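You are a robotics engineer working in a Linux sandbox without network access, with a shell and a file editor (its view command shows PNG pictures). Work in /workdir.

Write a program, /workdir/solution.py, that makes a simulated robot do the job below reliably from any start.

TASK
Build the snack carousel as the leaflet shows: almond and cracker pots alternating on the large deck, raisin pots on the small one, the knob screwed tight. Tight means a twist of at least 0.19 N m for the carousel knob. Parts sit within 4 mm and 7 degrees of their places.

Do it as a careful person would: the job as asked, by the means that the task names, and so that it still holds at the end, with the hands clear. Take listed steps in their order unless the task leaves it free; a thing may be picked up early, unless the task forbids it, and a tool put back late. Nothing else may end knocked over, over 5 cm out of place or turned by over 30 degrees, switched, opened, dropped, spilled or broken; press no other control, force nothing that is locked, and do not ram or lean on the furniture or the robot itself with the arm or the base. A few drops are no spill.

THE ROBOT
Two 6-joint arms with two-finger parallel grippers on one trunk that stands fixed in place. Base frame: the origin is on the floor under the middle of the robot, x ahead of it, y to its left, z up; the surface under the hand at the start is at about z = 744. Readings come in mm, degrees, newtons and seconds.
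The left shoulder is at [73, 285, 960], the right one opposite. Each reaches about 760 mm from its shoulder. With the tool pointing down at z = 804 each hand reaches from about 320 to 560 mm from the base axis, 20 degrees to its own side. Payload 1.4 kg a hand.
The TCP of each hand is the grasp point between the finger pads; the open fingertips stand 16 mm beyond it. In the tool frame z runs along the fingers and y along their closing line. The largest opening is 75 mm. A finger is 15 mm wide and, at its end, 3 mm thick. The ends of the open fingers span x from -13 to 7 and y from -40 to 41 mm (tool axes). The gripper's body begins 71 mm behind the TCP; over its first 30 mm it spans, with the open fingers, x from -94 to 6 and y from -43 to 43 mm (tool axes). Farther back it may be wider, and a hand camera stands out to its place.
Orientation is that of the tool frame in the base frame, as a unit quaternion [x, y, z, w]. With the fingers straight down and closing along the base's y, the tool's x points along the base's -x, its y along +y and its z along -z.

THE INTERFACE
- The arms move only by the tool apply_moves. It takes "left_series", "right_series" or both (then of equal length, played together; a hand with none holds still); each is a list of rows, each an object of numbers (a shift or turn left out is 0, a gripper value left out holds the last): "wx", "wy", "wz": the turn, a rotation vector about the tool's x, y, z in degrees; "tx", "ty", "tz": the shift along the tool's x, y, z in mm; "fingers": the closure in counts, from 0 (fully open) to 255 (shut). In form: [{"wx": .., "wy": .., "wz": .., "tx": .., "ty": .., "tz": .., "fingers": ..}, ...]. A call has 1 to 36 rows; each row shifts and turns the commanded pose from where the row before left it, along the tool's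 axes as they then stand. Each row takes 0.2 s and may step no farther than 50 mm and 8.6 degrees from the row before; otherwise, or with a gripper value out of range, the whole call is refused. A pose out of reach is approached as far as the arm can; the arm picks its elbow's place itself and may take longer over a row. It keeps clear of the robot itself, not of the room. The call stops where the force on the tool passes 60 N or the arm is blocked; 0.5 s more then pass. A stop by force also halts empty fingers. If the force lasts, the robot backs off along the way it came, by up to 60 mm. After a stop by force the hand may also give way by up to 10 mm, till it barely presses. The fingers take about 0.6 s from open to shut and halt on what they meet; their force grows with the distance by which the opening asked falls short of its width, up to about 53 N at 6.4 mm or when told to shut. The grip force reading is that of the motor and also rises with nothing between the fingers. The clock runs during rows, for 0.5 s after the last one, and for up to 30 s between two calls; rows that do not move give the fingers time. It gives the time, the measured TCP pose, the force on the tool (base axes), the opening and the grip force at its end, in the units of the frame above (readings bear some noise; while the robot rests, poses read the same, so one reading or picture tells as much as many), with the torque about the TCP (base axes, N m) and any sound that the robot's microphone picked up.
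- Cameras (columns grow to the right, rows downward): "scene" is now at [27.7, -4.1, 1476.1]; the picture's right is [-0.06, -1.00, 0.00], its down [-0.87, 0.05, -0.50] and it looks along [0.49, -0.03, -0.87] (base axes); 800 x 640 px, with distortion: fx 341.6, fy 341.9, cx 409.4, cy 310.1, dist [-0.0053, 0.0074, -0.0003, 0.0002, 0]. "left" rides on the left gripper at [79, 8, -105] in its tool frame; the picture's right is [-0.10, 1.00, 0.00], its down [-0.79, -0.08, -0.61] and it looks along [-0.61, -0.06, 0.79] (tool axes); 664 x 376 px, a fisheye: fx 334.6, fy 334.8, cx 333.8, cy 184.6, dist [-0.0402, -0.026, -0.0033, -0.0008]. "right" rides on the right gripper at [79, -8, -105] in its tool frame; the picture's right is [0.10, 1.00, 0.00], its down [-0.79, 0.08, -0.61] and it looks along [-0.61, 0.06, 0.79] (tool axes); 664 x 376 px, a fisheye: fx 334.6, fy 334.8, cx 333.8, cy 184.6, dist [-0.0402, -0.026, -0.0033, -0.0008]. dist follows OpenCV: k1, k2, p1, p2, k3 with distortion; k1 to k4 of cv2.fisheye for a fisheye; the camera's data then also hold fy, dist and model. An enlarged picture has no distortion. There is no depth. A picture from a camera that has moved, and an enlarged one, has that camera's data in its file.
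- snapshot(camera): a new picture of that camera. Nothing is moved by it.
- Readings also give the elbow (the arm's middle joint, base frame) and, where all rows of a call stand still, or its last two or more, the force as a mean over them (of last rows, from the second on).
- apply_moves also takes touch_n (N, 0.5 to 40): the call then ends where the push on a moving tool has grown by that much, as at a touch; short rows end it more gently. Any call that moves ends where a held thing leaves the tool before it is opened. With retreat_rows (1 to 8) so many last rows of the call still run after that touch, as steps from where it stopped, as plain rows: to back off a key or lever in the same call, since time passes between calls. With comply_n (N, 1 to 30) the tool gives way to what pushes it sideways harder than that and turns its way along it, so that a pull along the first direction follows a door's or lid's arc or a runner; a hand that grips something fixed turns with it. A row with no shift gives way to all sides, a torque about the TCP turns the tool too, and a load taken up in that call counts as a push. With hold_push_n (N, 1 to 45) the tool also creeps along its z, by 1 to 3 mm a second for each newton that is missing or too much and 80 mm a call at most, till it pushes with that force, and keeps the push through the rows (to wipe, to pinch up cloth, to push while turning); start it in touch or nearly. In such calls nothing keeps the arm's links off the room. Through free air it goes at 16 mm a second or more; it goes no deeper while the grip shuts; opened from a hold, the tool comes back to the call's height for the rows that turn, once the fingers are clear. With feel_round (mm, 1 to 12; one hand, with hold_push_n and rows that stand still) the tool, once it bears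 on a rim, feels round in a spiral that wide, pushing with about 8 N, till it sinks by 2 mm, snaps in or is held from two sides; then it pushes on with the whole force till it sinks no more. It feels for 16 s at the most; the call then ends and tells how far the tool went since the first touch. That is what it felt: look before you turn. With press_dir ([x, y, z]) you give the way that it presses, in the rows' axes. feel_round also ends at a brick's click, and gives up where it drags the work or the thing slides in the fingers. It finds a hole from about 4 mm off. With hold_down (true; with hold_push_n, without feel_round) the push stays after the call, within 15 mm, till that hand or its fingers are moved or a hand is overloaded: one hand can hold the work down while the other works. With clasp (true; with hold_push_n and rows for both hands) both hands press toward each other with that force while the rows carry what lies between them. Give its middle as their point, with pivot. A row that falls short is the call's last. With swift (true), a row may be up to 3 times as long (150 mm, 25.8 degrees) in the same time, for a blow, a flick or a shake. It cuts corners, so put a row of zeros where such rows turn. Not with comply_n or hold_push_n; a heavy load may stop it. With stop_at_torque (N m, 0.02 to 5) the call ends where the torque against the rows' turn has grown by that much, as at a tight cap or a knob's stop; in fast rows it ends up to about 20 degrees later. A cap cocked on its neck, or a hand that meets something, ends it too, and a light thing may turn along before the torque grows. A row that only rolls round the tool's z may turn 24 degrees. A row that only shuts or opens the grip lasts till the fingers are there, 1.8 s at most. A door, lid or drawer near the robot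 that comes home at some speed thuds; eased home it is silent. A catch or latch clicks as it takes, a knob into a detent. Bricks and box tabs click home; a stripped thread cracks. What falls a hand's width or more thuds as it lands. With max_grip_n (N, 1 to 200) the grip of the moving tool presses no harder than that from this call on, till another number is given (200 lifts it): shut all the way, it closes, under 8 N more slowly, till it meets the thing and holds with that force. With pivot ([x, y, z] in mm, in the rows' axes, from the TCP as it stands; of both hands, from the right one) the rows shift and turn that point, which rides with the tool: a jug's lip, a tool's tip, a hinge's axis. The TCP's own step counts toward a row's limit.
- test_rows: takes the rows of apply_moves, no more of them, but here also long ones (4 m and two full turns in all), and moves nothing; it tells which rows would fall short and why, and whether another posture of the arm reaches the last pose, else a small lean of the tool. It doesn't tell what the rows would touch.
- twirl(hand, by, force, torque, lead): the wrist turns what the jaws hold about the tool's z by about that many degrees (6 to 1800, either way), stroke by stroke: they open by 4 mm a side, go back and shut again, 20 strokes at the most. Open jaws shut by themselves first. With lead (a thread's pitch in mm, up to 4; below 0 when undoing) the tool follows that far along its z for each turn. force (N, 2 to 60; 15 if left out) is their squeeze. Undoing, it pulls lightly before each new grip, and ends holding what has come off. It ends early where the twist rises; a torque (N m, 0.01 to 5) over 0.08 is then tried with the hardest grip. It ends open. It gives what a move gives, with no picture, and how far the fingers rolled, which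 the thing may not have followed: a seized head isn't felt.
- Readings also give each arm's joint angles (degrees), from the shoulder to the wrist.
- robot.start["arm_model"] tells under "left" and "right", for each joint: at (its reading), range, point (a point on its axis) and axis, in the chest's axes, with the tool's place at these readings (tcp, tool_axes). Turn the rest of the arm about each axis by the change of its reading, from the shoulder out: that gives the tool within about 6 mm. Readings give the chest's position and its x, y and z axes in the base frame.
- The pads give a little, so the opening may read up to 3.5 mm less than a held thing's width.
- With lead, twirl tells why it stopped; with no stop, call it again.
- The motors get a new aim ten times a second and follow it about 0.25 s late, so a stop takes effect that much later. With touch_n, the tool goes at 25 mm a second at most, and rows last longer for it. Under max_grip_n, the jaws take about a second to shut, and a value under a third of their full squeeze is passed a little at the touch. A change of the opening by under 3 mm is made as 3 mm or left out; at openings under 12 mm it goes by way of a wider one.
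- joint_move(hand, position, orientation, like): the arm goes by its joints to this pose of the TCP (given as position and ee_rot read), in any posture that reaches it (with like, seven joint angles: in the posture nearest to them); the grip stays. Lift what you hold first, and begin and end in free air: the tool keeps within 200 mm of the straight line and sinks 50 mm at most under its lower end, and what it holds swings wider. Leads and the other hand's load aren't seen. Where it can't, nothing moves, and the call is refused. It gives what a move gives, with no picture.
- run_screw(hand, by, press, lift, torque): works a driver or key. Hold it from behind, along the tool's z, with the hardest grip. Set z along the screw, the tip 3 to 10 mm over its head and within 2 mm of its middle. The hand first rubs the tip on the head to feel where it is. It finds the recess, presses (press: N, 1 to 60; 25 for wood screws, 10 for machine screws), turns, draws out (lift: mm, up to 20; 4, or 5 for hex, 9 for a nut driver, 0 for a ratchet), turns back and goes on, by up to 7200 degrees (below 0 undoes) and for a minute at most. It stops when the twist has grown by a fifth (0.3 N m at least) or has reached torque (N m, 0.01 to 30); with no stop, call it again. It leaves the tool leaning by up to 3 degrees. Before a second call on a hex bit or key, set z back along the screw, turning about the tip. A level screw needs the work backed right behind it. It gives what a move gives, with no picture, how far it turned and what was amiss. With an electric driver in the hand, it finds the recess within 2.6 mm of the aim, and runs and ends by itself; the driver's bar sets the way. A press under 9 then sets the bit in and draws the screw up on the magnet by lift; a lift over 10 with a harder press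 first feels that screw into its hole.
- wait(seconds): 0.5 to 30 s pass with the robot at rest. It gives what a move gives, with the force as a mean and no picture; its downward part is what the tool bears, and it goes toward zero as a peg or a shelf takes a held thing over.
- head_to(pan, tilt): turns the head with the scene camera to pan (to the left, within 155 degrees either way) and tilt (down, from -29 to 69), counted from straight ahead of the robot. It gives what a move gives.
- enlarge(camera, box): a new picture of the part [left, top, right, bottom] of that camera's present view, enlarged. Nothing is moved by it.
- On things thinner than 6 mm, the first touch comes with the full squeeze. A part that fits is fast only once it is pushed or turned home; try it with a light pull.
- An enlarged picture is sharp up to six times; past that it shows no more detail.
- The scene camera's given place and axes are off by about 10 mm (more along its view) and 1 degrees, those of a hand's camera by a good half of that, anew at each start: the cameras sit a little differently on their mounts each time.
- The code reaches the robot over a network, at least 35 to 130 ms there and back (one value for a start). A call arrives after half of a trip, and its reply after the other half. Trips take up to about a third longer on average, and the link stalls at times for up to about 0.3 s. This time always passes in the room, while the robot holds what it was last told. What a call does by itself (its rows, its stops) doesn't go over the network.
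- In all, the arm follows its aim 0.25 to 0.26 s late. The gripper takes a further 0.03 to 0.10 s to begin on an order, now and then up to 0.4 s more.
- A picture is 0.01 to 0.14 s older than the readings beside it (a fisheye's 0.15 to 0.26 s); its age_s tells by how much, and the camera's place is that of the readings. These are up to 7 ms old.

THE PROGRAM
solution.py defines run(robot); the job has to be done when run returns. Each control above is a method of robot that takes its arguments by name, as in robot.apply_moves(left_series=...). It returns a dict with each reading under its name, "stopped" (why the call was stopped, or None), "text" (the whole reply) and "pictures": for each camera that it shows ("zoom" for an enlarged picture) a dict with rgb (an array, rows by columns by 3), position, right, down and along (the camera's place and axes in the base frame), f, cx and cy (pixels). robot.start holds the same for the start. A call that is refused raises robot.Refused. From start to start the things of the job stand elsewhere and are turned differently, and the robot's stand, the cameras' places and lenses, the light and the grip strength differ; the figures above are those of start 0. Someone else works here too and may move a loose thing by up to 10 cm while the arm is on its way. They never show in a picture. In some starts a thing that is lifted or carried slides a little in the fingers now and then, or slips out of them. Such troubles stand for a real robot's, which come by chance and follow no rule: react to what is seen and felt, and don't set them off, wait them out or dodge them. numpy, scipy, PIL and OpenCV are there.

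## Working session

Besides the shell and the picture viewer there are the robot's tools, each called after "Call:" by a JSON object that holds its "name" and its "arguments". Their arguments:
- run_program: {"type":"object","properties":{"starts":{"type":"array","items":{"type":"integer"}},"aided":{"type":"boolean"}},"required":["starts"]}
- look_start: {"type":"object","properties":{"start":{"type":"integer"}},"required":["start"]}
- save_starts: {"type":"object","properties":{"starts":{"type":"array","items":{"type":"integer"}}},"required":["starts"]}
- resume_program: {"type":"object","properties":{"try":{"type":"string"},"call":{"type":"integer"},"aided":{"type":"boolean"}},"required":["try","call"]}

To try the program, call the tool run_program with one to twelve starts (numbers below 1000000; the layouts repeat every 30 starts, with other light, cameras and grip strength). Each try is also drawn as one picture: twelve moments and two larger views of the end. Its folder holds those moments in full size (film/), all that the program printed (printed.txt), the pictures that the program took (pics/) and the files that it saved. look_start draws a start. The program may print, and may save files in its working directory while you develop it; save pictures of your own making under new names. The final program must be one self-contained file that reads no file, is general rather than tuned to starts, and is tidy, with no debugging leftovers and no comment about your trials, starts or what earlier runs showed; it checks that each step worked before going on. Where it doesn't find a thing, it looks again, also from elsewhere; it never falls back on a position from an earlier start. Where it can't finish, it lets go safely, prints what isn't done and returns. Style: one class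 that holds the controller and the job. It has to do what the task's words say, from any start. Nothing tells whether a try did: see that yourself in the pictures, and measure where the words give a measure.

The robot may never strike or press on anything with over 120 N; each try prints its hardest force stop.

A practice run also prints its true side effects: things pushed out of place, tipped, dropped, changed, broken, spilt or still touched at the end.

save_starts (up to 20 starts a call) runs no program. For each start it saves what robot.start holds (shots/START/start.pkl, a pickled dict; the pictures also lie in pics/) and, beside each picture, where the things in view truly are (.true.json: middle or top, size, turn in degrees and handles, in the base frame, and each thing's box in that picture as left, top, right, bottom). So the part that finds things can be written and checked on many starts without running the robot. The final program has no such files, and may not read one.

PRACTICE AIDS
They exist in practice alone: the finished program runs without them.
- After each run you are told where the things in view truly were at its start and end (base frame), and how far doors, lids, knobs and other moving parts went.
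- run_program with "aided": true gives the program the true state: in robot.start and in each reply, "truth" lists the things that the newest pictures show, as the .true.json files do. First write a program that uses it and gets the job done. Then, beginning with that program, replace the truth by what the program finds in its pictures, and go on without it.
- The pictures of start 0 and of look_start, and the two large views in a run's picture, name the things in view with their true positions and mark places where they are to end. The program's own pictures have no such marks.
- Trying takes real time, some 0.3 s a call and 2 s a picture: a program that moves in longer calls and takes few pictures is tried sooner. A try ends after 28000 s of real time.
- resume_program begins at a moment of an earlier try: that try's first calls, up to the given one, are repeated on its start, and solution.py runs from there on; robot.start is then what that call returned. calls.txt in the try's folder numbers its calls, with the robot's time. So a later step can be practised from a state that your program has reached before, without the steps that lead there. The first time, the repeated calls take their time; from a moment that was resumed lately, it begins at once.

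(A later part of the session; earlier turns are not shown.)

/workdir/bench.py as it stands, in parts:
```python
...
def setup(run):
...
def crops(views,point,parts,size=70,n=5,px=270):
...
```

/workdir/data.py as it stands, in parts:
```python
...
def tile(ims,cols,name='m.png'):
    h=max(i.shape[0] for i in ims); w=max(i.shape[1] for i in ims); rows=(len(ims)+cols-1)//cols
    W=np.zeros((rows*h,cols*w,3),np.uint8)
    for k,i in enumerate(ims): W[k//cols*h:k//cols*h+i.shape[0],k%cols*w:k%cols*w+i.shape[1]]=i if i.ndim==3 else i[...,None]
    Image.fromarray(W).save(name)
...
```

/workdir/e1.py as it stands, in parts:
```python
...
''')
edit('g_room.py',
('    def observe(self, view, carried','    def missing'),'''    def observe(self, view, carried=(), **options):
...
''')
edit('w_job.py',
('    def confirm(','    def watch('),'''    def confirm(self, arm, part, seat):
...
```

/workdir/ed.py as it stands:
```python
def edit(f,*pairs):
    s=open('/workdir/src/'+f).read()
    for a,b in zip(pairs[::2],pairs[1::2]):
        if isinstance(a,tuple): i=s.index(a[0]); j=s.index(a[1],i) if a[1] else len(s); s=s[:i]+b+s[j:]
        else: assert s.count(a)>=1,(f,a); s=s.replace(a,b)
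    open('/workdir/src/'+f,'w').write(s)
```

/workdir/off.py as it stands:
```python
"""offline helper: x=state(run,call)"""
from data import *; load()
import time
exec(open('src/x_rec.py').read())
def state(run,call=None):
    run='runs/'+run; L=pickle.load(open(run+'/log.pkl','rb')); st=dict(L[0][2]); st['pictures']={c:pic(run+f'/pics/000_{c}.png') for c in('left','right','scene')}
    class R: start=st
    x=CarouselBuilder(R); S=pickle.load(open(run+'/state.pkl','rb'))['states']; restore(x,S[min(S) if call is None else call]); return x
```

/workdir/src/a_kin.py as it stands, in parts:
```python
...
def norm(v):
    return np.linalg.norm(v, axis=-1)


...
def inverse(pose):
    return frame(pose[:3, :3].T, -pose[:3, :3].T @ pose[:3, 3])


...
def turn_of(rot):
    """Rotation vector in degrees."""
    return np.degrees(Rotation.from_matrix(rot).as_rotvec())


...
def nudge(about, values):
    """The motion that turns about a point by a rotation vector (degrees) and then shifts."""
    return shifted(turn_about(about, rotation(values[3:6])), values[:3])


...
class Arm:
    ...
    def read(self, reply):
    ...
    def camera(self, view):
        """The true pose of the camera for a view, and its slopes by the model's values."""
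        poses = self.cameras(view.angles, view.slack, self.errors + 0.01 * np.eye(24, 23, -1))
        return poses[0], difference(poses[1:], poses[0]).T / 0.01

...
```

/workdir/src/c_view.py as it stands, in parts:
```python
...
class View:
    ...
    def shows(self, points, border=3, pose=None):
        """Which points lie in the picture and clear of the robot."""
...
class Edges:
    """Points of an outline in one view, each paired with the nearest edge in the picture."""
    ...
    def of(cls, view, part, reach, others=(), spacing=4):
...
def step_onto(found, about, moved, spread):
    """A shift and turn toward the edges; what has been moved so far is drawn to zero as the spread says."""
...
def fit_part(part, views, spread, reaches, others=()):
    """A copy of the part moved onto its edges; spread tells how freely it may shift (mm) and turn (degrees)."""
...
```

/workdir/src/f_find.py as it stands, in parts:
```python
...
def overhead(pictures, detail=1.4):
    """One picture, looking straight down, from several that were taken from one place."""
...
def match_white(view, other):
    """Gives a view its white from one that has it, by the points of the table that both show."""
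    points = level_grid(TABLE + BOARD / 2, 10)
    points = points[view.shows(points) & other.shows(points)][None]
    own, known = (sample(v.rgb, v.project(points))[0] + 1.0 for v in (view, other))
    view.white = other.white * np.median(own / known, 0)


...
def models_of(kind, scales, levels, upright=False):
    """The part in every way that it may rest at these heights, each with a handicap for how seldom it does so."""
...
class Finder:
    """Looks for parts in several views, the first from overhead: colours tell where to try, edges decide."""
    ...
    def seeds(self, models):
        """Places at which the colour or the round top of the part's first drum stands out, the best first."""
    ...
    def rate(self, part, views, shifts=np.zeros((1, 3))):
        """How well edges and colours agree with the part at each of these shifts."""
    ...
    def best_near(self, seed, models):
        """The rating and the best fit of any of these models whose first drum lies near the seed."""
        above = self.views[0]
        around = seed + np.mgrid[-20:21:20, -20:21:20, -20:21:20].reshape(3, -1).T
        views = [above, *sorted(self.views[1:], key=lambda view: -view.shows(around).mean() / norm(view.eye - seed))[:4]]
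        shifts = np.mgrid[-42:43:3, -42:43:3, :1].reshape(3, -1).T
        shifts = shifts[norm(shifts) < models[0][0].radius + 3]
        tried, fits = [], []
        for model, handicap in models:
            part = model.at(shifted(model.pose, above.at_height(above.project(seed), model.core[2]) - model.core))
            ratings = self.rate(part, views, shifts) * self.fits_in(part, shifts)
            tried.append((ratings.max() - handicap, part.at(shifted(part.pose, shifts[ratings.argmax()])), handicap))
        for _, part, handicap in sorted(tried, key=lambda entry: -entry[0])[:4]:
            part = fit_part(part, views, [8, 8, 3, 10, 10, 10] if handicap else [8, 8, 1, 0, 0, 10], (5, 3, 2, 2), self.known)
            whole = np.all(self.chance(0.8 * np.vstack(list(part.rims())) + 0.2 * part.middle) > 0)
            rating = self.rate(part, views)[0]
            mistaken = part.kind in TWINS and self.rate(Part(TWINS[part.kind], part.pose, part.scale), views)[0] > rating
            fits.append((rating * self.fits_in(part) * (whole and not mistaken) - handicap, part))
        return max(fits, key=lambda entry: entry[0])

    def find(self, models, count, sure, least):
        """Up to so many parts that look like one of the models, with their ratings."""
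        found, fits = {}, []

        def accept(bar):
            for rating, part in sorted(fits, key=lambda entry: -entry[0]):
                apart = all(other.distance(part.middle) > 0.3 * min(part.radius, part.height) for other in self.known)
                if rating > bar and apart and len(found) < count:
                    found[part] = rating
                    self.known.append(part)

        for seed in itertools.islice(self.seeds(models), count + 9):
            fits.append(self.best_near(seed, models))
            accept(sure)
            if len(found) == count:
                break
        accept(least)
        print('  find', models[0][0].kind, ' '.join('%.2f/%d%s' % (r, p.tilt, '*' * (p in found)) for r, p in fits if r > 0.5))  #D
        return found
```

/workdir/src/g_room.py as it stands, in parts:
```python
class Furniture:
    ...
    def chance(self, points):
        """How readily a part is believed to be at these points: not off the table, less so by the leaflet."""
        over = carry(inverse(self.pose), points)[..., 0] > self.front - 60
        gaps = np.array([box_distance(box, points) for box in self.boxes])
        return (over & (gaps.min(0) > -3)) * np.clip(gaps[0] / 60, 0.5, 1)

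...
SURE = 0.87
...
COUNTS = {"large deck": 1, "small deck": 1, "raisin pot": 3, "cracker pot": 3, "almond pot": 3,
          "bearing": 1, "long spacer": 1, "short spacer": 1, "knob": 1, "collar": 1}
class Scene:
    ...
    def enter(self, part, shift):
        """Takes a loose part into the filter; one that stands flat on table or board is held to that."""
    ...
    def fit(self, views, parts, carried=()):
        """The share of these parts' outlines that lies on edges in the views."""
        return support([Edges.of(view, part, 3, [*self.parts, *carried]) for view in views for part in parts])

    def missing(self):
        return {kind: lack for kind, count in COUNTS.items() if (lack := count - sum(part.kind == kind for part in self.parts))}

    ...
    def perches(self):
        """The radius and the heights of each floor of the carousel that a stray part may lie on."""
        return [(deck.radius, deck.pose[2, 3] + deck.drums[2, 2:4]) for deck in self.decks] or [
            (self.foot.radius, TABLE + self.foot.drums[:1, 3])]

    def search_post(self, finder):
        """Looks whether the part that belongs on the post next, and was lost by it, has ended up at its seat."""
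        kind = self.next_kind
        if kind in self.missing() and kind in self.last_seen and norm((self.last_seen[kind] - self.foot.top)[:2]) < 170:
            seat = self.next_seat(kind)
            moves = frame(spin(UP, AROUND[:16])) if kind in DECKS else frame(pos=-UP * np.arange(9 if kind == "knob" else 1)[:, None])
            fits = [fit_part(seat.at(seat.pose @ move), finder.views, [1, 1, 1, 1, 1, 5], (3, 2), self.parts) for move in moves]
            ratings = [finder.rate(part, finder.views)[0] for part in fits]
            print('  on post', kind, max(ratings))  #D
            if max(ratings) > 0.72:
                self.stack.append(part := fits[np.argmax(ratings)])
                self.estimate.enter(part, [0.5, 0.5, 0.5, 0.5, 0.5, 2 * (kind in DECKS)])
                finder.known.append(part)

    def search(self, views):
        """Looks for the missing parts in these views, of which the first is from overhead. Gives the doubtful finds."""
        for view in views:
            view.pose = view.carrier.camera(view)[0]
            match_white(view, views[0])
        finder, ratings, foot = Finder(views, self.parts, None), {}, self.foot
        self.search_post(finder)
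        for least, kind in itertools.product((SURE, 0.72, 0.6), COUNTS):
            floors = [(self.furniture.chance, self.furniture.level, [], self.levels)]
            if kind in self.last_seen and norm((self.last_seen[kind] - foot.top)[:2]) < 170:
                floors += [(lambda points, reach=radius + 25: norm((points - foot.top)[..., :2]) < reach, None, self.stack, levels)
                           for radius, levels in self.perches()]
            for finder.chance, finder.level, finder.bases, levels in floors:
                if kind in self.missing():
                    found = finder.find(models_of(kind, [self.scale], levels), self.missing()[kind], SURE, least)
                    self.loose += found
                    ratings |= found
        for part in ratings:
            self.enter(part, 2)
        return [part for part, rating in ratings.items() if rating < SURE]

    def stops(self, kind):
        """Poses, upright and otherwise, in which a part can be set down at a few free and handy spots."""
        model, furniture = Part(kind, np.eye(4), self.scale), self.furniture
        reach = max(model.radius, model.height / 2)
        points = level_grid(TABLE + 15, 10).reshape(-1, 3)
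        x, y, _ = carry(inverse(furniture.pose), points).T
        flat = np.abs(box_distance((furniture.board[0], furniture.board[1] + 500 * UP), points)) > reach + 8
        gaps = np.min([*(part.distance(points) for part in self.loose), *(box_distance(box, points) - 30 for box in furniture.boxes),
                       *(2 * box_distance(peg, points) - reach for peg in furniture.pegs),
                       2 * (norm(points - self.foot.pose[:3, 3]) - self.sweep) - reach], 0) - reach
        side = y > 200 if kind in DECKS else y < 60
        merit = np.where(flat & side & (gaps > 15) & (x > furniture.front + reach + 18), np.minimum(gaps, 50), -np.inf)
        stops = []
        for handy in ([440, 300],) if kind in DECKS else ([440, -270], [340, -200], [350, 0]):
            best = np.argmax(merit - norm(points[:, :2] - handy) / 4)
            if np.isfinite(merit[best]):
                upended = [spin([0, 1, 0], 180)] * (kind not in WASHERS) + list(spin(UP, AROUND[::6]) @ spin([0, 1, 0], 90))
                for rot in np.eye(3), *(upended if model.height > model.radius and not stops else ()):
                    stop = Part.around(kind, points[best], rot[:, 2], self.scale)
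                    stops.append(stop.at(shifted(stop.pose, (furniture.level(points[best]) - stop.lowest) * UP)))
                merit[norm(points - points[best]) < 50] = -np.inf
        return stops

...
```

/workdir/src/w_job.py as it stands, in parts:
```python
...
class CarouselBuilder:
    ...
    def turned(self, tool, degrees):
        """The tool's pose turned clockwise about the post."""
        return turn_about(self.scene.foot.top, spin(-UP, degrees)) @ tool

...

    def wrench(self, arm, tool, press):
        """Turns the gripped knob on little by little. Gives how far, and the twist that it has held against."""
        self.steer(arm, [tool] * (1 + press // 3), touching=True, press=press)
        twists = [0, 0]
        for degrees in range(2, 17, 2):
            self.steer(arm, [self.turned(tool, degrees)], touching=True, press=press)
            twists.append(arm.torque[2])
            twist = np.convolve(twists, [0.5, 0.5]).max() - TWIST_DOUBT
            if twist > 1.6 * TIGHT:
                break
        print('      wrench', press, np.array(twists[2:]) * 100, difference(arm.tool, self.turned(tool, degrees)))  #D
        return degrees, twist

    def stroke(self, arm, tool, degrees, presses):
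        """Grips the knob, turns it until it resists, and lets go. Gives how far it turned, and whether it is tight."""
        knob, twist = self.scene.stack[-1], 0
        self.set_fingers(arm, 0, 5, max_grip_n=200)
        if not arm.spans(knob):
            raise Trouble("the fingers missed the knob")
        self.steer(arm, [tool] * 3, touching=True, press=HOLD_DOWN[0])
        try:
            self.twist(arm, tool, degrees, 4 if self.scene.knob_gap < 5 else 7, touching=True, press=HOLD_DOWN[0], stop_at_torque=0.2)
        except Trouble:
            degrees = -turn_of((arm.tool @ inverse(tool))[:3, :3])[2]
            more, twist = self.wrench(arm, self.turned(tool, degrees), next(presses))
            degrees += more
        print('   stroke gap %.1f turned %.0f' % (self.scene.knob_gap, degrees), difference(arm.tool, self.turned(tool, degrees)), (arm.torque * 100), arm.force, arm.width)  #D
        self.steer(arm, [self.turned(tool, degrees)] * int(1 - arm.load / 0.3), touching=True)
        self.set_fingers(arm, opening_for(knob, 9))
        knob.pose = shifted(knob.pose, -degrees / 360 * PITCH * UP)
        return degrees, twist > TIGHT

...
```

```bash
cd /workdir && export OMP_NUM_THREADS=1 OPENBLAS_NUM_THREADS=1 && python3 - <<'E'
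from ed import edit
edit('f_find.py','''        for _, part, handicap in sorted(tried, key=lambda entry: -entry[0])[:4]:
            part = fit_part(part, views, [8, 8, 3, 10, 10, 10] if handicap else [8, 8, 1, 0, 0, 10], (5, 3, 2, 2), self.known)
''','''        for _, part, handicap in sorted(tried, key=lambda entry: -entry[0])[:12]:
            if len(fits) >= 4 and max(rating for rating, _ in fits) > 0.72:
                break
            for spread in [[8, 8, 3, 10, 10, 10]] * 2 if handicap else [[8, 8, 1, 0, 0, 10]]:
                part = fit_part(part, views, spread, (5, 3, 2, 2), self.known)
''')
edit('g_room.py','(SURE, 0.72, 0.6)','(SURE, 0.72, 0.54)')
edit('w_job.py','''    def wrench(self, arm, tool, press):
        """Turns the gripped knob on little by little. Gives how far, and the twist that it has held against."""''',
'''    def wrench(self, arm, tool, most, press):
        """Turns the gripped knob on, little by little, by so many degrees at most.
        Gives how far, and the twist that the knob has held against."""''',
'for degrees in range(2, 17, 2):','for degrees in range(2, most + 1, 2):',
'''            degrees = -turn_of((arm.tool @ inverse(tool))[:3, :3])[2]
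            more, twist = self.wrench(arm, self.turned(tool, degrees), next(presses))
            degrees += more
''','''            done = -turn_of((arm.tool @ inverse(tool))[:3, :3])[2]
            more, twist = self.wrench(arm, self.turned(tool, done), int(np.clip(degrees + 3 - done, 2, 16)), next(presses))
            degrees = done + more
''')
E
(timeout 570 python3 findtest.py 029_start141 029_start145 029_start147 > /tmp/s1.txt 2>&1 &); timeout 570 python3 findtest.py 027_start140 028_start135 024_start96 021_start76 2>&1 | grep -vE '^\[|calib|supports|deck|foot'; grep -vE '^\[|calib|supports|deck|foot' /tmp/s1.txt
```

```text
  find raisin pot 1.02/0* 1.02/0* 1.01/0*
  find cracker pot 0.96/0* 0.74/0 0.96/0*
  find almond pot 0.83/0 0.76/0 0.52/0
  find raisin pot 1.16/0* 1.17/0* 1.16/0*
  find cracker pot 0.95/0* 0.84/0 1.09/0* 0.60/179 0.52/173 0.71/7
  find almond pot 0.87/0 0.87/15 0.51/79 0.78/11 0.52/42 0.53/177
  find bearing 0.94/0*
  find long spacer 0.77/0
  find short spacer 0.95/0*
  find knob 1.01/0*
  find collar 1.13/0*
  find cracker pot 0.84/0*
  find almond pot 0.87/0* 0.87/15* 0.78/11 0.52/42 0.53/177
  find long spacer 0.77/0*
  find almond pot 0.52/42 0.53/177
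  find cracker pot 0.86/0
  find almond pot 0.87/0* 0.93/14* 0.62/5 0.63/49
  find long spacer 0.77/0
  find cracker pot 0.86/0*
  find almond pot 0.63/49 0.55/178
  find long spacer 0.77/0*
  find almond pot 0.63/49* 0.55/178
  find raisin pot 1.02/0* 1.01/0* 0.54/0 0.58/0 0.56/0
  find cracker pot 0.94/0* 0.96/0* 0.69/0
  find almond pot 0.84/0 0.85/0 0.69/0 0.53/0 0.51/0 0.54/0
  find raisin pot 1.20/0* 1.18/0* 1.00/90*
  find cracker pot 1.12/0* 1.12/0* 1.00/18*
  find almond pot 1.06/0* 1.09/0* 0.60/177 0.87/19*
  find bearing 0.94/0*
  find long spacer 0.86/88 0.86/92
  find short spacer 0.95/0*
  find knob 0.85/0 0.53/0
  find collar 1.17/0*
  find long spacer 0.86/88 0.86/92*
  find knob 0.85/0* 0.53/0
  find long spacer 0.86/91 0.86/93
  find knob 0.85/0
  find long spacer 0.86/91 0.86/93*
  find knob 0.85/0*
runs/029_start145 81s scale 0.9534 (0.9553) med 0.7 cracker pot[ 1. -3. -1.]/0(0) long spacer[-4.  6.  1.]/93(90) missing {}
  find raisin pot 1.00/0* 0.53/0 0.63/0
  find cracker pot 0.95/0* 0.95/0* 0.68/0
  find almond pot 0.86/0 0.64/0 0.66/0 0.53/0 0.53/0
  find raisin pot 1.13/0* 1.03/90* 0.93/90*
  find cracker pot 1.11/0* 1.08/0* 0.98/15*
  find almond pot 1.00/0* 0.96/17* 0.88/18*
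  find bearing 0.94/0*
  find long spacer 0.93/0*
  find short spacer 0.87/0 0.57/90
  find knob 1.05/0*
  find collar 1.16/0*
  find short spacer 0.87/0* 0.57/90
  find short spacer 0.86/0 0.55/89
  find short spacer 0.86/0* 0.55/89
runs/029_start147 43s scale 0.9528 (0.9553) med 0.7 bearing[ 2.  0. -5.]/0(13) missing {}
```

```bash
cd /workdir && export OMP_NUM_THREADS=1 OPENBLAS_NUM_THREADS=1 && grep runs/ /tmp/s1.txt; (timeout 300 python3 -u findtest.py 024_start96 021_start76 > /tmp/s1.txt 2>&1 &); timeout 300 python3 -u findtest.py 027_start140 028_start135 2>&1 | grep -vE '^\[|calib|supports'; tail -5 /tmp/s1.txt
```

```text
runs/029_start141 185s scale 0.9771 (0.9693) med 1.9 large deck[ 0.  5. -0.]/0(0) small deck[ 1.  6. -0.]/0(0) almond pot[ 8. -0.  3.]/14(0) cracker pot[ 1.  1. -3.]/0(12) almond pot[ 6. -0.  4.]/49(12) missing {}
runs/029_start145 81s scale 0.9534 (0.9553) med 0.7 cracker pot[ 1. -3. -1.]/0(0) long spacer[-4.  6.  1.]/93(90) missing {}
runs/029_start147 43s scale 0.9528 (0.9553) med 0.7 bearing[ 2.  0. -5.]/0(13) missing {}
  find foot 0.67/0*
  find large deck 0.98/0*
  find small deck 0.88/0*
  find raisin pot 1.02/0* 1.03/0* 1.02/0*
  find cracker pot 1.00/0* 0.92/0*
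  find almond pot 0.90/0* 0.83/0 0.52/0 0.52/0 0.52/0 0.52/0
  find raisin pot 1.20/0* 1.17/0* 1.16/0*
  find cracker pot 1.09/0* 1.10/11* 0.77/17 0.88/14 0.56/178
  find almond pot 1.07/0* 0.87/6 0.59/83 0.62/53 0.70/178 0.62/89 0.71/42
  find bearing 0.95/0*
  find long spacer 0.96/0*
  find short spacer 0.75/88
  find knob 0.86/0 0.54/0 0.56/0
  find collar 0.98/0*
  find cracker pot 
  find almond pot 0.87/6* 0.59/83 0.60/177 0.62/89 0.71/42
  find short spacer 0.75/88*
  find knob 0.86/0* 0.54/0 0.56/0
  find cracker pot 
  find almond pot 0.62/89 0.71/42*
  find cracker pot 
  find almond pot 0.89/0* 0.58/82 0.69/179 0.62/88 0.71/42
  find short spacer 0.76/87
  find short spacer 
  find knob 0.92/0*
  find cracker pot 
  find almond pot 0.62/88 0.71/42
  find short spacer 0.76/87*
  find cracker pot 
  find almond pot 0.62/88 0.71/42*
  find cracker pot 
  find almond pot 0.62/88 0.71/42
  find short spacer 0.76/87
  find short spacer 
  find cracker pot 
  find almond pot 0.62/88 0.71/42
  find short spacer 0.76/87*
  find almond pot 0.84/0 0.81/17 0.77/46 0.83/0
  find almond pot 0.84/0* 0.81/17 0.77/46* 0.83/0
runs/021_start76 76s scale 1.0045 (1.0084) med 0.7 raisin pot[-11.  -1.  -4.]/0(18) missing {}
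[-8.29 -3.09 -4.89 -0.03 -0.54  0.44 -0.77 -1.14  0.33 -0.53 -1.7  -2.38  0.14 -0.09  0.79  1.07 -0.17 -0.24  0.13 -0.49  0.06 -0.21 -0.01]
[17.61 -6.97 -8.58 -0.4  -0.75  0.02  0.26 -0.12  0.54  4.29 -1.58  4.59  0.08 -0.22  0.67  0.49 -0.05 -0.03 -0.03 -1.27  0.02 -0.08  0.04]
```

```bash
cd /workdir && export OMP_NUM_THREADS=1 OPENBLAS_NUM_THREADS=1 && grep -nE "STEP|find|plan" runs/027_start140/printed.txt | head -60 | cut -c1-150; cat > t.py <<'E'
from bench import *
import time
x,views,T=setup('027_start140'); S=x.scene
print(['%.2f'%S.fit([v],S.parts) for v in views])
pot=min(S.loose,key=lambda p:norm(p.middle-[708,-149,764])); print(pot.kind,pot.middle,pot.core,S.furniture.chance(pot.core))
f=Finder(views,[p for p in S.parts if p is not pot],S.furniture.chance,S.furniture.level)
M=models_of('cracker pot',[S.scale],S.levels)
for s in itertools.islice(f.seeds(M),10):
    t=time.time(); r,p=f.best_near(s,M); print(s,'%.2f'%r,p.middle,p.axis,'%.1f s'%(time.time()-t))
r,p=f.best_near(pot.core,M); print('%.2f'%r,p.middle,p.axis)
tile(crops(views,pot.middle,[])+crops(views,pot.middle,S.parts),5)
E
python3 t.py
```

```text
1:  find foot 0.67/0*
2:  find large deck 0.98/0*
3:  find small deck 0.88/0*
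4:  find raisin pot 1.02/0* 1.03/0* 1.02/0*
5:  find cracker pot 1.00/0* 0.92/0*
6:  find almond pot 0.90/0* 0.83/0 0.52/0 0.52/0 0.52/0 0.52/0
9:  find raisin pot 1.22/0* 1.20/0* 1.04/0*
10:  find cracker pot 1.14/0* 1.10/10* 0.60/9 0.63/0
11:  find almond pot 1.02/0* 0.88/8* 0.55/84 0.56/175 0.67/179 0.58/89 0.76/42 0.65/41
12:  find bearing 0.96/0*
13:  find long spacer 0.89/0*
14:  find short spacer 0.74/91
15:  find knob 0.97/0*
16:  find collar 1.08/0*
17:  find cracker pot 
18:  find almond pot 0.58/89 0.76/42* 0.65/41
19:  find short spacer 0.74/91*
20:  find cracker pot 
22:  find cracker pot 
23:  find almond pot 0.63/89 0.72/42 0.51/92
24:  find short spacer 0.78/88
25:  find short spacer 
26:  find cracker pot 
27:  find almond pot 0.63/89 0.72/42* 0.51/92
28:  find short spacer 0.78/88*
29:  find cracker pot 
30:  find cracker pot 
31:  find almond pot 0.64/92 0.71/42
32:  find short spacer 0.75/88
33:  find short spacer 
34:  find cracker pot 
35:  find almond pot 0.64/92 0.71/42
36:  find short spacer 0.75/88*
37:  find cracker pot 
38:  find almond pot 0.64/92 0.71/42*
39:  find cracker pot 0.93/89*
40:  find almond pot 0.50/92 0.71/42
41:  find short spacer 0.77/86
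42:  find short spacer 
43:  find almond pot 0.50/92 0.71/42
44:  find short spacer 0.77/86*
45:  find almond pot 0.50/92 0.71/42*
46:STEP bearing 0 call 122 t 282.4
47: plan left bearing [460. -74. 756.] tilt 0 lean -55 hold 3 cost 5.7 take 4.3 stops 0 seat
65:STEP large deck 0 call 157 t 372.8
71:  find cracker pot 1.06/22*
72: plan left short spacer [449.  -5. 751.] tilt 89 lean -80 hold 1 cost 9.7 take 3.4 stops 1 (array([ 400., -280.,  750.]), array([0., 0., 1.]))
82:STEP large deck 1 call 204 t 455.6
88:  find short spacer 1.01/0*
89: plan left cracker pot [538. -17. 778.] tilt 22 lean -35 hold 0 cost 7.7 take 2.3 stops 1 (array([470., -90., 782.]), array([0., 0., 1.]))
98: plan left large deck [496. 337. 770.] tilt 0 lean -60 hold 1 cost 4.7 take 4.1 stops 0 seat
115:STEP pot 0 call 285 t 602.9
116: plan right cracker pot [469. -89. 782.] tilt 0 lean -30 hold 0 cost 2.8 take 2.3 stops 0 seat
121:STEP pot 1 call 289 t 615.4
127:  find cracker pot 1.09/0*
128: plan right cracker pot [524. -69. 782.] tilt 0 lean -30 hold 0 cost 2.8 take 2.3 stops 0 seat
139:STEP pot 0 call 336 t 695.1
140: plan right almond pot [ 540. -157.  781.] tilt 0 lean -30 hold 0 cost 3.2 take 2.6 stops 0 seat
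151:STEP pot 0 call 367 t 746.1
152: plan right cracker pot [ 449. -199.  781.] tilt 0 lean -30 hold 0 cost 3.3 take 2.7 stops 0 seat
['0.77', '0.88', '0.74', '0.82', '0.77', '0.71', '0.73', '0.71', '0.80', '0.79', '0.85', '0.88', '0.79', '0.90', '0.87', '0.85', '0.79', '0.78', '0.83', '0.83', '0.83', '0.88', '0.87', '0.81', '0.78', '0.74', '0.90', '0.85', '0.69', '0.84', '0.87', '0.70', '0.87', '0.79', '0.86', '0.77', '0.85', '0.70', '0.88']
cracker pot [ 707.8 -149.2  763.5] [ 733.7 -148.3  763.8] 0.5
[412. 244. 744.] 0.39 [417.8 243.3 770.4] [-0.  0. -1.] 1.1 s
[ 452. -432.  744.] 0.35 [ 456.  -430.6  779.7] [-0.  0. -1.] 1.1 s
[ 440. -120.  760.] 0.29 [ 419.  -125.3  772. ] [ 1.   0.  -0.1] 1.2 s
[556. 440. 768.] 0.26 [528.6 406.7 781.5] [0.7 0.  0.7] 1.1 s
[400. 428. 760.] 0.31 [422.7 385.1 763.5] [-0.5  0.9 -0.1] 1.1 s
[600. 256. 744.] 0.00 [537.4 233.6 773.1] [ 0. -0.  1.] 1.1 s
[400. 476. 744.] 0.21 [407.8 473.  769. ] [-0.9 -0.5 -0. ] 1.1 s
[572. 612. 744.] 0.19 [541.2 557.9 763.1] [ 0.9  0.4 -0.1] 1.0 s
[516. 464. 760.] 0.30 [510.5 446.3 771.5] [ 0. -0.  1.] 1.1 s
[ 744. -156.  760.] 0.87 [ 706.8 -148.6  764.6] [ 1.  0. -0.] 0.6 s
0.88 [ 707.  -148.6  764.5] [1. 0. 0.]
```

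View /workdir/m.png

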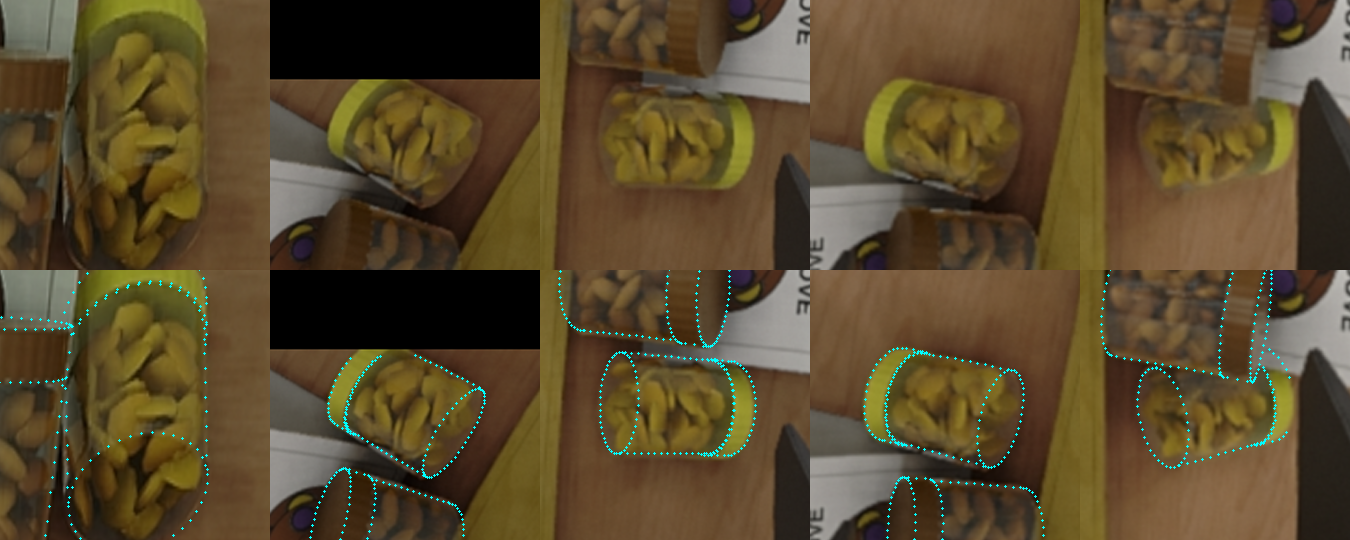

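```bash
cd /workdir && export OMP_NUM_THREADS=1 OPENBLAS_NUM_THREADS=1 && python3 - <<'E'
from ed import edit
edit('f_find.py','''    def find(self, models, count, sure, least):
        """Up to so many parts that look like one of the models, with their ratings."""''','''    def find(self, models, count, sure, least, spare_seeds=9):
        """Up to so many parts that look like one of the models, with their ratings."""''','count + 9):','count + spare_seeds):')
edit('g_room.py','''        for least, kind in itertools.product((SURE, 0.72, 0.54), COUNTS):''','''        for (least, seeds), kind in itertools.product(((SURE, 9), (0.72, 9), (0.54, 26)), COUNTS):''',
'self.missing()[kind], SURE, least)','self.missing()[kind], SURE, least, seeds)')
E
cat > t.py <<'E'
from bench import *
def align(view,parts):
    moved=np.zeros(6)
    for reach in 6,4,2:
        step=step_onto([Edges.of(view,p,reach,parts) for p in parts],view.eye,moved,[1,1,1,.4,.4,.4]); moved+=step
        view.pose=inverse(nudge(view.eye,step))@view.pose
    return moved
for run in '029_start141','029_start145':
    x,views,T=setup(run); S=x.scene
    f=Finder(views,S.parts,S.furniture.chance,S.furniture.level)
    def near(seed):
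        around = seed + np.mgrid[-20:21:20, -20:21:20, -20:21:20].reshape(3, -1).T
        return [views[0], *sorted(views[1:], key=lambda view: -view.shows(around).mean() / norm(view.eye - seed))[:4]]
    print(' '.join('%.2f'%f.rate(p,near(p.core))[0] for p in S.loose))
    for v in views[1:]:
        a=S.fit([v],S.parts); m=align(v,S.parts)
        if a<.72: print(v.n,v.carrier.side,v.angles,'%.2f %.2f'%(a,S.fit([v],S.parts)),m)
    print(' '.join('%.2f'%f.rate(p,near(p.core))[0] for p in S.loose))
E
python3 t.py
```

```text
1.10 1.01 1.14 1.14 1.14 0.95 0.89 1.09 0.85 0.95 0.90 0.88 1.00 1.10 0.75
35 right [ -16.7   14.   113.8   35.1  110.7 -109.9] 0.70 0.90 [-0.3  0.5  0.1  0.3 -0.   0.1]
41 right [ -5.2  37.9  72.3  69.4 110.  -68. ] 0.65 0.90 [-0.8  1.1  0.1  0.1  0.1  0. ]
44 right [11.1 38.9 80.4 72.8 94.4 15.5] 0.68 0.91 [-1.3  0.6  0.7  0.2  0.   0.2]
53 right [ 15.3  28.8  69.8  63.7  67.3 104.7] 0.61 0.89 [-0.6  0.4  1.   0.2  0.3  0.3]
56 right [ 26.4  11.4 110.4  25.2  71.5 -27.6] 0.72 0.87 [-1.8  0.9  1.2 -0.1  0.   0. ]
68 right [ 23.7  33.7  88.2  41.  112.6 -98. ] 0.70 0.87 [-0.7  0.1  0.2  0.2  0.2 -0.1]
71 right [ 12.4  39.3  73.7  42.8 107.6 -68.1] 0.68 0.85 [-1.2  0.7 -0.6  0.2  0.1  0.2]
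74 right [  2.7  53.8  45.   69.4 102.3 -33. ] 0.46 0.86 [ 1.3 -2.3  0.2  0.1 -0.6 -0.3]
86 right [  24.1   52.    53.    78.3  112.4 -110.1] 0.71 0.89 [-0.6  0.1  0.2  0.1  0.3 -0.1]
89 right [-24.    2.4 133.6  12.9 113.4 -87.2] 0.64 0.90 [ 0.   0.6 -0.1  0.2  0.   0.2]
95 right [-9.2 38.  81.8 70.5 90.2 -6.3] 0.61 0.91 [-0.7  1.1  0.6  0.2 -0.   0.1]
107 right [-22.6  57.1  42.4  72.1  70.   94.4] 0.37 0.60 [ 0.8 -0.8 -0.3 -0.3 -0.4  0.5]
114 right [ 20.6  50.   55.4  68.  105.8 -69.5] 0.71 0.86 [-0.8  0.5  0.2  0.2  0.1  0. ]
117 right [ 8.2 56.7 42.6 74.4 77.9 -7.1] 0.46 0.54 [-0.7  0.3 -0.2 -0.2 -0.5 -0.5]
1.12 1.01 1.19 1.18 1.19 1.00 1.02 1.10 0.99 0.97 0.95 0.98 1.05 1.16 0.72
0.98 0.87 1.20 1.18 1.04 1.11 1.12 1.02 1.06 1.09 0.93 0.94 1.17 0.90 0.89 0.85
0.98 0.87 1.21 1.19 1.04 1.12 1.13 1.05 1.06 1.10 0.94 0.97 1.18 0.91 0.91 0.87
```

```bash
cd /workdir && export OMP_NUM_THREADS=1 OPENBLAS_NUM_THREADS=1 && python3 - <<'E'
from ed import edit
s=open('src/g_room.py').read()
a=s.index('    def search(self, views):'); b=s.index('    def stops(self, kind):')
s=s[:a]+'''    def align(self, view):
        """Moves a view that fits the known parts poorly onto their edges, if that makes it fit well."""
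        pose, moved = view.pose, np.zeros(6)
        if 0 < self.fit([view], self.parts) < 0.72:
            for reach in 10, 6, 4, 2:
                found = [Edges.of(view, part, reach, self.parts) for part in self.parts]
                step = step_onto(found, view.eye, moved, [1, 1, 1, 0.4, 0.4, 0.4])
                view.pose, moved = inverse(nudge(view.eye, step)) @ view.pose, moved + step
            if self.fit([view], self.parts) < 0.78:
                view.pose = pose

    def search_floors(self, finder, kind, least, spare_seeds):
        """Looks for parts of one kind on the table, and on the carousel if one was lost by it. Gives their ratings."""
        floors, ratings, post = [(self.furniture.chance, self.furniture.level, [], self.levels)], {}, self.foot.top
        if self.lost_by_the_post(kind):
            floors += [(lambda points, reach=radius + 25: norm((points - post)[..., :2]) < reach, None, self.stack, levels)
                       for radius, levels in self.perches()]
        for finder.chance, finder.level, finder.bases, levels in floors:
            if kind in self.missing():
                found = finder.find(models_of(kind, [self.scale], levels), self.missing()[kind], SURE, least, spare_seeds)
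                self.loose += found
                ratings |= found
        return ratings

    def search(self, views):
        """Looks for the missing parts in these views, of which the first is from overhead. Gives the doubtful finds."""
        for view in views:
            view.pose = view.carrier.camera(view)[0]
            match_white(view, views[0])
        finder, ratings = Finder(views, self.parts, None), {}
        self.search_post(finder)
        for least, spare_seeds in (SURE, 9), (0.72, 9), (0.54, 26):
            for view in views[1:] if self.missing() else ():
                self.align(view)
            for kind in self.missing():
                ratings |= self.search_floors(finder, kind, least, spare_seeds)
        for part in ratings:
            self.enter(part, 2)
        return [part for part, rating in ratings.items() if rating < SURE]

'''+s[b:]
open('src/g_room.py','w').write(s)
edit('g_room.py','''    def search_post(self, finder):''','''    def lost_by_the_post(self, kind):
        return kind in self.missing() and kind in self.last_seen and norm((self.last_seen[kind] - self.foot.top)[:2]) < 170

    def search_post(self, finder):''','''        if kind in self.missing() and kind in self.last_seen and norm((self.last_seen[kind] - self.foot.top)[:2]) < 170:
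            seat''','''        if self.lost_by_the_post(kind):
            seat''')
E
(timeout 1500 python3 -u findtest.py '029*' 024_start96 021_start86 > /tmp/s1.txt 2>&1 &); timeout 1500 python3 -u findtest.py '027*' '028*' > /tmp/s2.txt 2>&1; grep -hE '^runs/|Error' /tmp/s1.txt /tmp/s2.txt
```

```text
Still running in the background as job /tmp/bash_jobs.1000/f99bcbcc6da4 (pid 17006).
```

```bash
cd /workdir && grep -hE '^runs/|Error' /tmp/s1.txt /tmp/s2.txt | cut -c1-230; grep -hE '0\.[56][0-9]/[0-9]+\*' /tmp/s1.txt /tmp/s2.txt | grep -v foot
```

```text
runs/029_start137 23s scale 1.0581 (1.0559) med 0.9 raisin pot[ 7. -9. -9.]/0(0) missing {}
runs/029_start138 20s scale 0.9695 (0.9693) med 0.9 raisin pot[-3. -1.  1.]/90(90) raisin pot[ 4. -2.  0.]/92(90) cracker pot[14.  1. -0.]/90(90) missing {}
runs/029_start141 146s scale 0.9739 (0.9693) med 1.4 large deck[-0.  4. -0.]/0(0) small deck[-0.  4. -0.]/0(0) cracker pot[-4.  0.  1.]/13(12) almond pot[ 9. -1.  2.]/12(0) almond pot[ 7. -1.  3.]/49(12) missing {}
runs/029_start144 24s scale 0.9731 (0.9749) med 0.7 almond pot[ 5.  6. -2.]/11(15) almond pot[-1. -6.  0.]/90(90) missing {}
runs/029_start145 58s scale 0.9535 (0.9553) med 0.6 cracker pot[ 1. -3. -1.]/0(0) long spacer[-3.  5.  1.]/89(90) missing {}
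runs/029_start147 35s scale 0.9528 (0.9553) med 0.7 bearing[ 2.  0. -5.]/0(13) missing {}
runs/029_start148 26s scale 0.9812 (0.9832) med 0.8 cracker pot[-7.  1.  1.]/15(12) cracker pot[ 6. 20. -1.]/91(90) missing {}
runs/029_start149 25s scale 1.0231 (1.0251) med 0.6 cracker pot[-1.  3. -2.]/15(18) missing {}
runs/024_start96 47s scale 0.9483 (0.9497) med 0.7 raisin pot[ 4. -4. -2.]/13(0) cracker pot[ 1.  3. -0.]/65(67) short spacer[ 2. -9.  2.]/34(90) missing {}
runs/021_start86 66s scale 1.0210 (1.0196) med 1.2 almond pot[ 9. -0.  1.]/16(12) raisin pot[-2.  2.  2.]/95(90) long spacer[ 1. -2.  1.]/5(0) missing {}
runs/027_start121 21s scale 1.0015 (1.0056) med 0.6  missing {}
runs/027_start122 23s scale 0.9610 (0.9637) med 0.6 cracker pot[  1. -25.  10.]/15(90) missing {}
runs/027_start123 86s scale 0.9429 (0.9469) med 0.4  missing {}
runs/027_start124 24s scale 0.9923 (0.9944) med 0.9  missing {}
runs/027_start127 64s scale 0.9612 (0.9665) med 0.5  missing {}
runs/027_start139 29s scale 1.0620 (1.0698) med 0.6 small deck[-1. -5.  0.]/0(0) almond pot[-41.  -1. -17.]/89(0) missing {}
runs/027_start140 258s scale 1.0764 (1.0838) med 0.7 short spacer[ 4. -1. -1.]/93(90) cracker pot[-4.  2. -0.]/90(90) missing {}
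runs/027_start143 121s scale 0.9911 (0.9860) med 2.6 large deck[-0.  3. -0.]/0(0) small deck[-1.  3. -0.]/0(0) raisin pot[1. 3. 0.]/0(0) cracker pot[-6. -1.  0.]/89(90) knob[-3. -1. -0.]/180(180) collar[ 1. -4. -0.]/0(0) missing {
runs/028_start121 21s scale 1.0016 (1.0056) med 0.6  missing {}
runs/028_start128 26s scale 0.9563 (0.9609) med 0.6 raisin pot[ 0. -4. -1.]/14(17) almond pot[-47.   4.  -2.]/90(90) missing {}
runs/028_start129 90s scale 1.0555 (1.0587) med 0.7 almond pot[ 3.  1. -2.]/5(0) long spacer[3. 4. 1.]/90(90) missing {}
runs/028_start131 22s scale 1.0139 (1.0168) med 0.9 cracker pot[-7. -0. -0.]/90(90) missing {}
runs/028_start132 46s scale 0.9938 (1.0000) med 0.6 large deck[4. 2. 1.]/0(0) cracker pot[-6.  0.  0.]/92(90) missing {}
runs/028_start133 81s scale 1.0278 (1.0307) med 0.7 raisin pot[ 3.  1. -0.]/90(90) almond pot[ 0.  3. -1.]/11(13) raisin pot[-5. -0.  6.]/98(90) long spacer[ -7. -32.   2.]/92(90) missing {}
runs/028_start134 50s scale 0.9782 (0.9804) med 1.1 cracker pot[ 6.  1. -0.]/12(16) missing {}
runs/028_start135 24s scale 0.9391 (0.9469) med 0.6 large deck[6. 0. 0.]/0(0) small deck[ 1. -3.  0.]/0(0) missing {}
  find almond pot 0.52/42 0.56/175* 0.56/90 0.74/16
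  find almond pot 0.63/49* 0.52/175 0.73/16 0.56/56
  find long spacer 0.68/0*
  find long spacer 0.66/0*
```

```bash
cd /workdir && grep -B26 '^runs/029_start141' /tmp/s1.txt | cut -c1-220; grep -B24 -A2 '^runs/027_start143' /tmp/s2.txt | cut -c1-260;  sed -n '1,/^STEP/p' runs/027_start143/printed.txt | cut -c1-220
```

```text
supports large  0.87 small  0.79 raisin 0.90 raisin 0.84 raisin 0.83 cracke 0.86 cracke 0.89 cracke 0.84 almond 0.88 almond 0.85 almond 0.86 bearin 0.91 long s 0.92 short  0.93 knob 0.89 collar 0.91
runs/029_start138 20s scale 0.9695 (0.9693) med 0.9 raisin pot[-3. -1.  1.]/90(90) raisin pot[ 4. -2.  0.]/92(90) cracker pot[14.  1. -0.]/90(90) missing {}
[ 0.58 -4.81  0.67 -0.2  -0.77 -0.04  0.12 -0.17  0.41 -0.13  0.73 -0.88  0.03 -0.07  0.49  0.83 -0.12 -0.26  0.26 -0.53  0.02 -0.12 -0.04]
[-5.27 -2.12  8.13 -0.41 -0.34 -0.07 -0.18  0.39  0.16 -1.56 -1.03 -4.52  0.01 -0.02  0.55  0.54 -0.11  0.38  0.14 -1.66  0.1  -0.08 -0.05]
  find foot 0.64/0*
  find large deck 0.99/0*
  find small deck 0.90/0*
  find raisin pot 1.02/0* 1.02/0* 1.01/0*
  find cracker pot 0.96/0* 0.74/0 0.96/0*
  find almond pot 0.83/0 0.76/0 0.52/0
calib 7 8 0.9736463648815443
calib 31 39 0.9747958245532162
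  find raisin pot 1.16/0* 1.17/0* 1.16/0*
  find cracker pot 1.10/0* 1.04/13* 1.09/0*
  find almond pot 0.95/0* 0.87/15 0.73/179 0.52/42 0.59/176 0.56/90
  find bearing 0.94/0*
  find long spacer 0.94/0*
  find short spacer 0.95/0*
  find knob 1.03/0*
  find collar 1.13/0*
  find almond pot 0.87/15* 0.52/42 0.56/175 0.56/90
  find almond pot 0.52/42 0.56/175* 0.56/90 0.74/16
supports large  0.83 small  0.75 raisin 0.80 raisin 0.75 raisin 0.79 cracke 0.75 cracke 0.70 cracke 0.79 almond 0.75 bearin 0.76 long s 0.79 short  0.83 knob 0.78 collar 0.83
  find almond pot 0.89/12* 0.63/49 0.52/175
  find almond pot 0.63/49 0.52/175 0.73/16
  find almond pot 0.63/49* 0.52/175 0.73/16 0.56/56
runs/029_start141 146s scale 0.9739 (0.9693) med 1.4 large deck[-0.  4. -0.]/0(0) small deck[-0.  4. -0.]/0(0) cracker pot[-4.  0.  1.]/13(12) almond pot[ 9. -1.  2.]/12(0) almond pot[ 7. -1.  3.]/49(12) missing {}
  find small deck 0.87/0*
  find raisin pot 1.00/0* 1.03/0* 1.02/0*
  find cracker pot 0.73/0 0.96/0*
  find almond pot 0.91/0* 0.85/0 0.89/0* 0.53/0 0.61/0 0.56/0 0.62/0
calib 7 8 0.9877028380447679
calib 21 29 0.9937122023919349
  find raisin pot 1.18/0* 1.00/0* 1.17/0*
  find cracker pot 0.96/16* 0.79/14 0.93/90*
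  find almond pot 0.99/0* 0.90/0* 0.84/0 0.61/179 0.52/174 0.60/0 0.54/177
  find bearing 0.93/0*
  find long spacer 0.65/0
  find short spacer 0.88/0*
  find knob 0.89/180*
  find collar 1.07/0*
  find cracker pot 0.89/0*
  find almond pot 0.98/0*
  find long spacer 0.68/0
  find long spacer 0.68/0*
supports large  0.76 small  0.72 raisin 0.76 raisin 0.73 raisin 0.76 cracke 0.81 cracke 0.84 almond 0.74 almond 0.67 bearin 0.88 short  0.87 knob 0.73 collar 0.77 cracke 0.67 almond 0.70
  find long spacer 0.66/0
  find long spacer 
  find long spacer 0.66/0
  find long spacer 
  find long spacer 0.66/0*
runs/027_start143 121s scale 0.9911 (0.9860) med 2.6 large deck[-0.  3. -0.]/0(0) small deck[-1.  3. -0.]/0(0) raisin pot[1. 3. 0.]/0(0) cracker pot[-6. -1.  0.]/89(90) knob[-3. -1. -0.]/180(180) collar[ 1. -4. -0.]/0(0) missing {}
[-10.61   3.64  -3.25  -0.37  -0.57  -0.2    0.38  -0.43   0.31  -0.08   1.37   0.29   0.06  -0.25   0.83   1.04  -0.05   0.08   0.05  -0.83  -0.07  -0.14  -0.01]
[ 8.39  4.87  3.72 -0.1  -0.61 -0.04 -0.03  0.88  0.52  3.95  0.91 -2.71  0.03 -0.15  0.45  0.82 -0.04  1.24  0.21 -0.8   0.09 -0.22 -0.09]
  find foot 0.69/0*
  find large deck 0.91/0*
  find small deck 0.87/0*
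  find raisin pot 1.00/0* 1.03/0* 1.02/0*
  find cracker pot 0.73/0 0.96/0*
  find almond pot 0.91/0* 0.85/0 0.89/0* 0.53/0 0.61/0 0.56/0 0.62/0
calib 7 8 0.9877028380447679
calib 11 19 0.997271017972667
  find raisin pot 1.11/0* 1.13/0* 0.95/0*
  find cracker pot 0.84/17 0.87/0 0.87/88
  find almond pot 0.99/0* 0.92/0* 0.73/14 0.59/91 0.56/178 0.50/88 0.53/176 0.51/92 0.60/0
  find bearing 0.79/0
  find long spacer 0.66/0
  find short spacer 0.68/0
  find knob 0.59/0 0.63/0 0.76/180 0.53/56 0.63/62
  find collar 0.94/0*
  find cracker pot 0.85/17* 0.87/0* 0.87/88*
  find almond pot 0.75/14* 0.53/176 0.62/177
  find bearing 0.79/0*
  find long spacer 0.66/0
  find short spacer 0.68/0
  find knob 0.76/180* 0.63/62 0.51/70
  find long spacer 0.66/0*
  find short spacer 0.68/0*
supports large  0.76 small  0.66 raisin 0.33 raisin 0.33 raisin 0.54 almond 0.37 almond 0.46 collar 0.42
  on post bearing 0.1961777917883224
  find cracker pot 0.93/17* 0.91/0* 0.89/92*
  find almond pot 0.83/0 0.51/176 0.82/0
  find bearing 0.85/0
  find bearing 
  find long spacer 0.81/0
  find long spacer 
  find short spacer 0.81/0
  find short spacer 
  find knob 0.91/180*
  find almond pot 0.83/0* 0.82/0
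  find bearing 0.85/0*
  find long spacer 0.81/0*
  find short spacer 0.81/0*
STEP bearing 0 call 92 t 172.6
```

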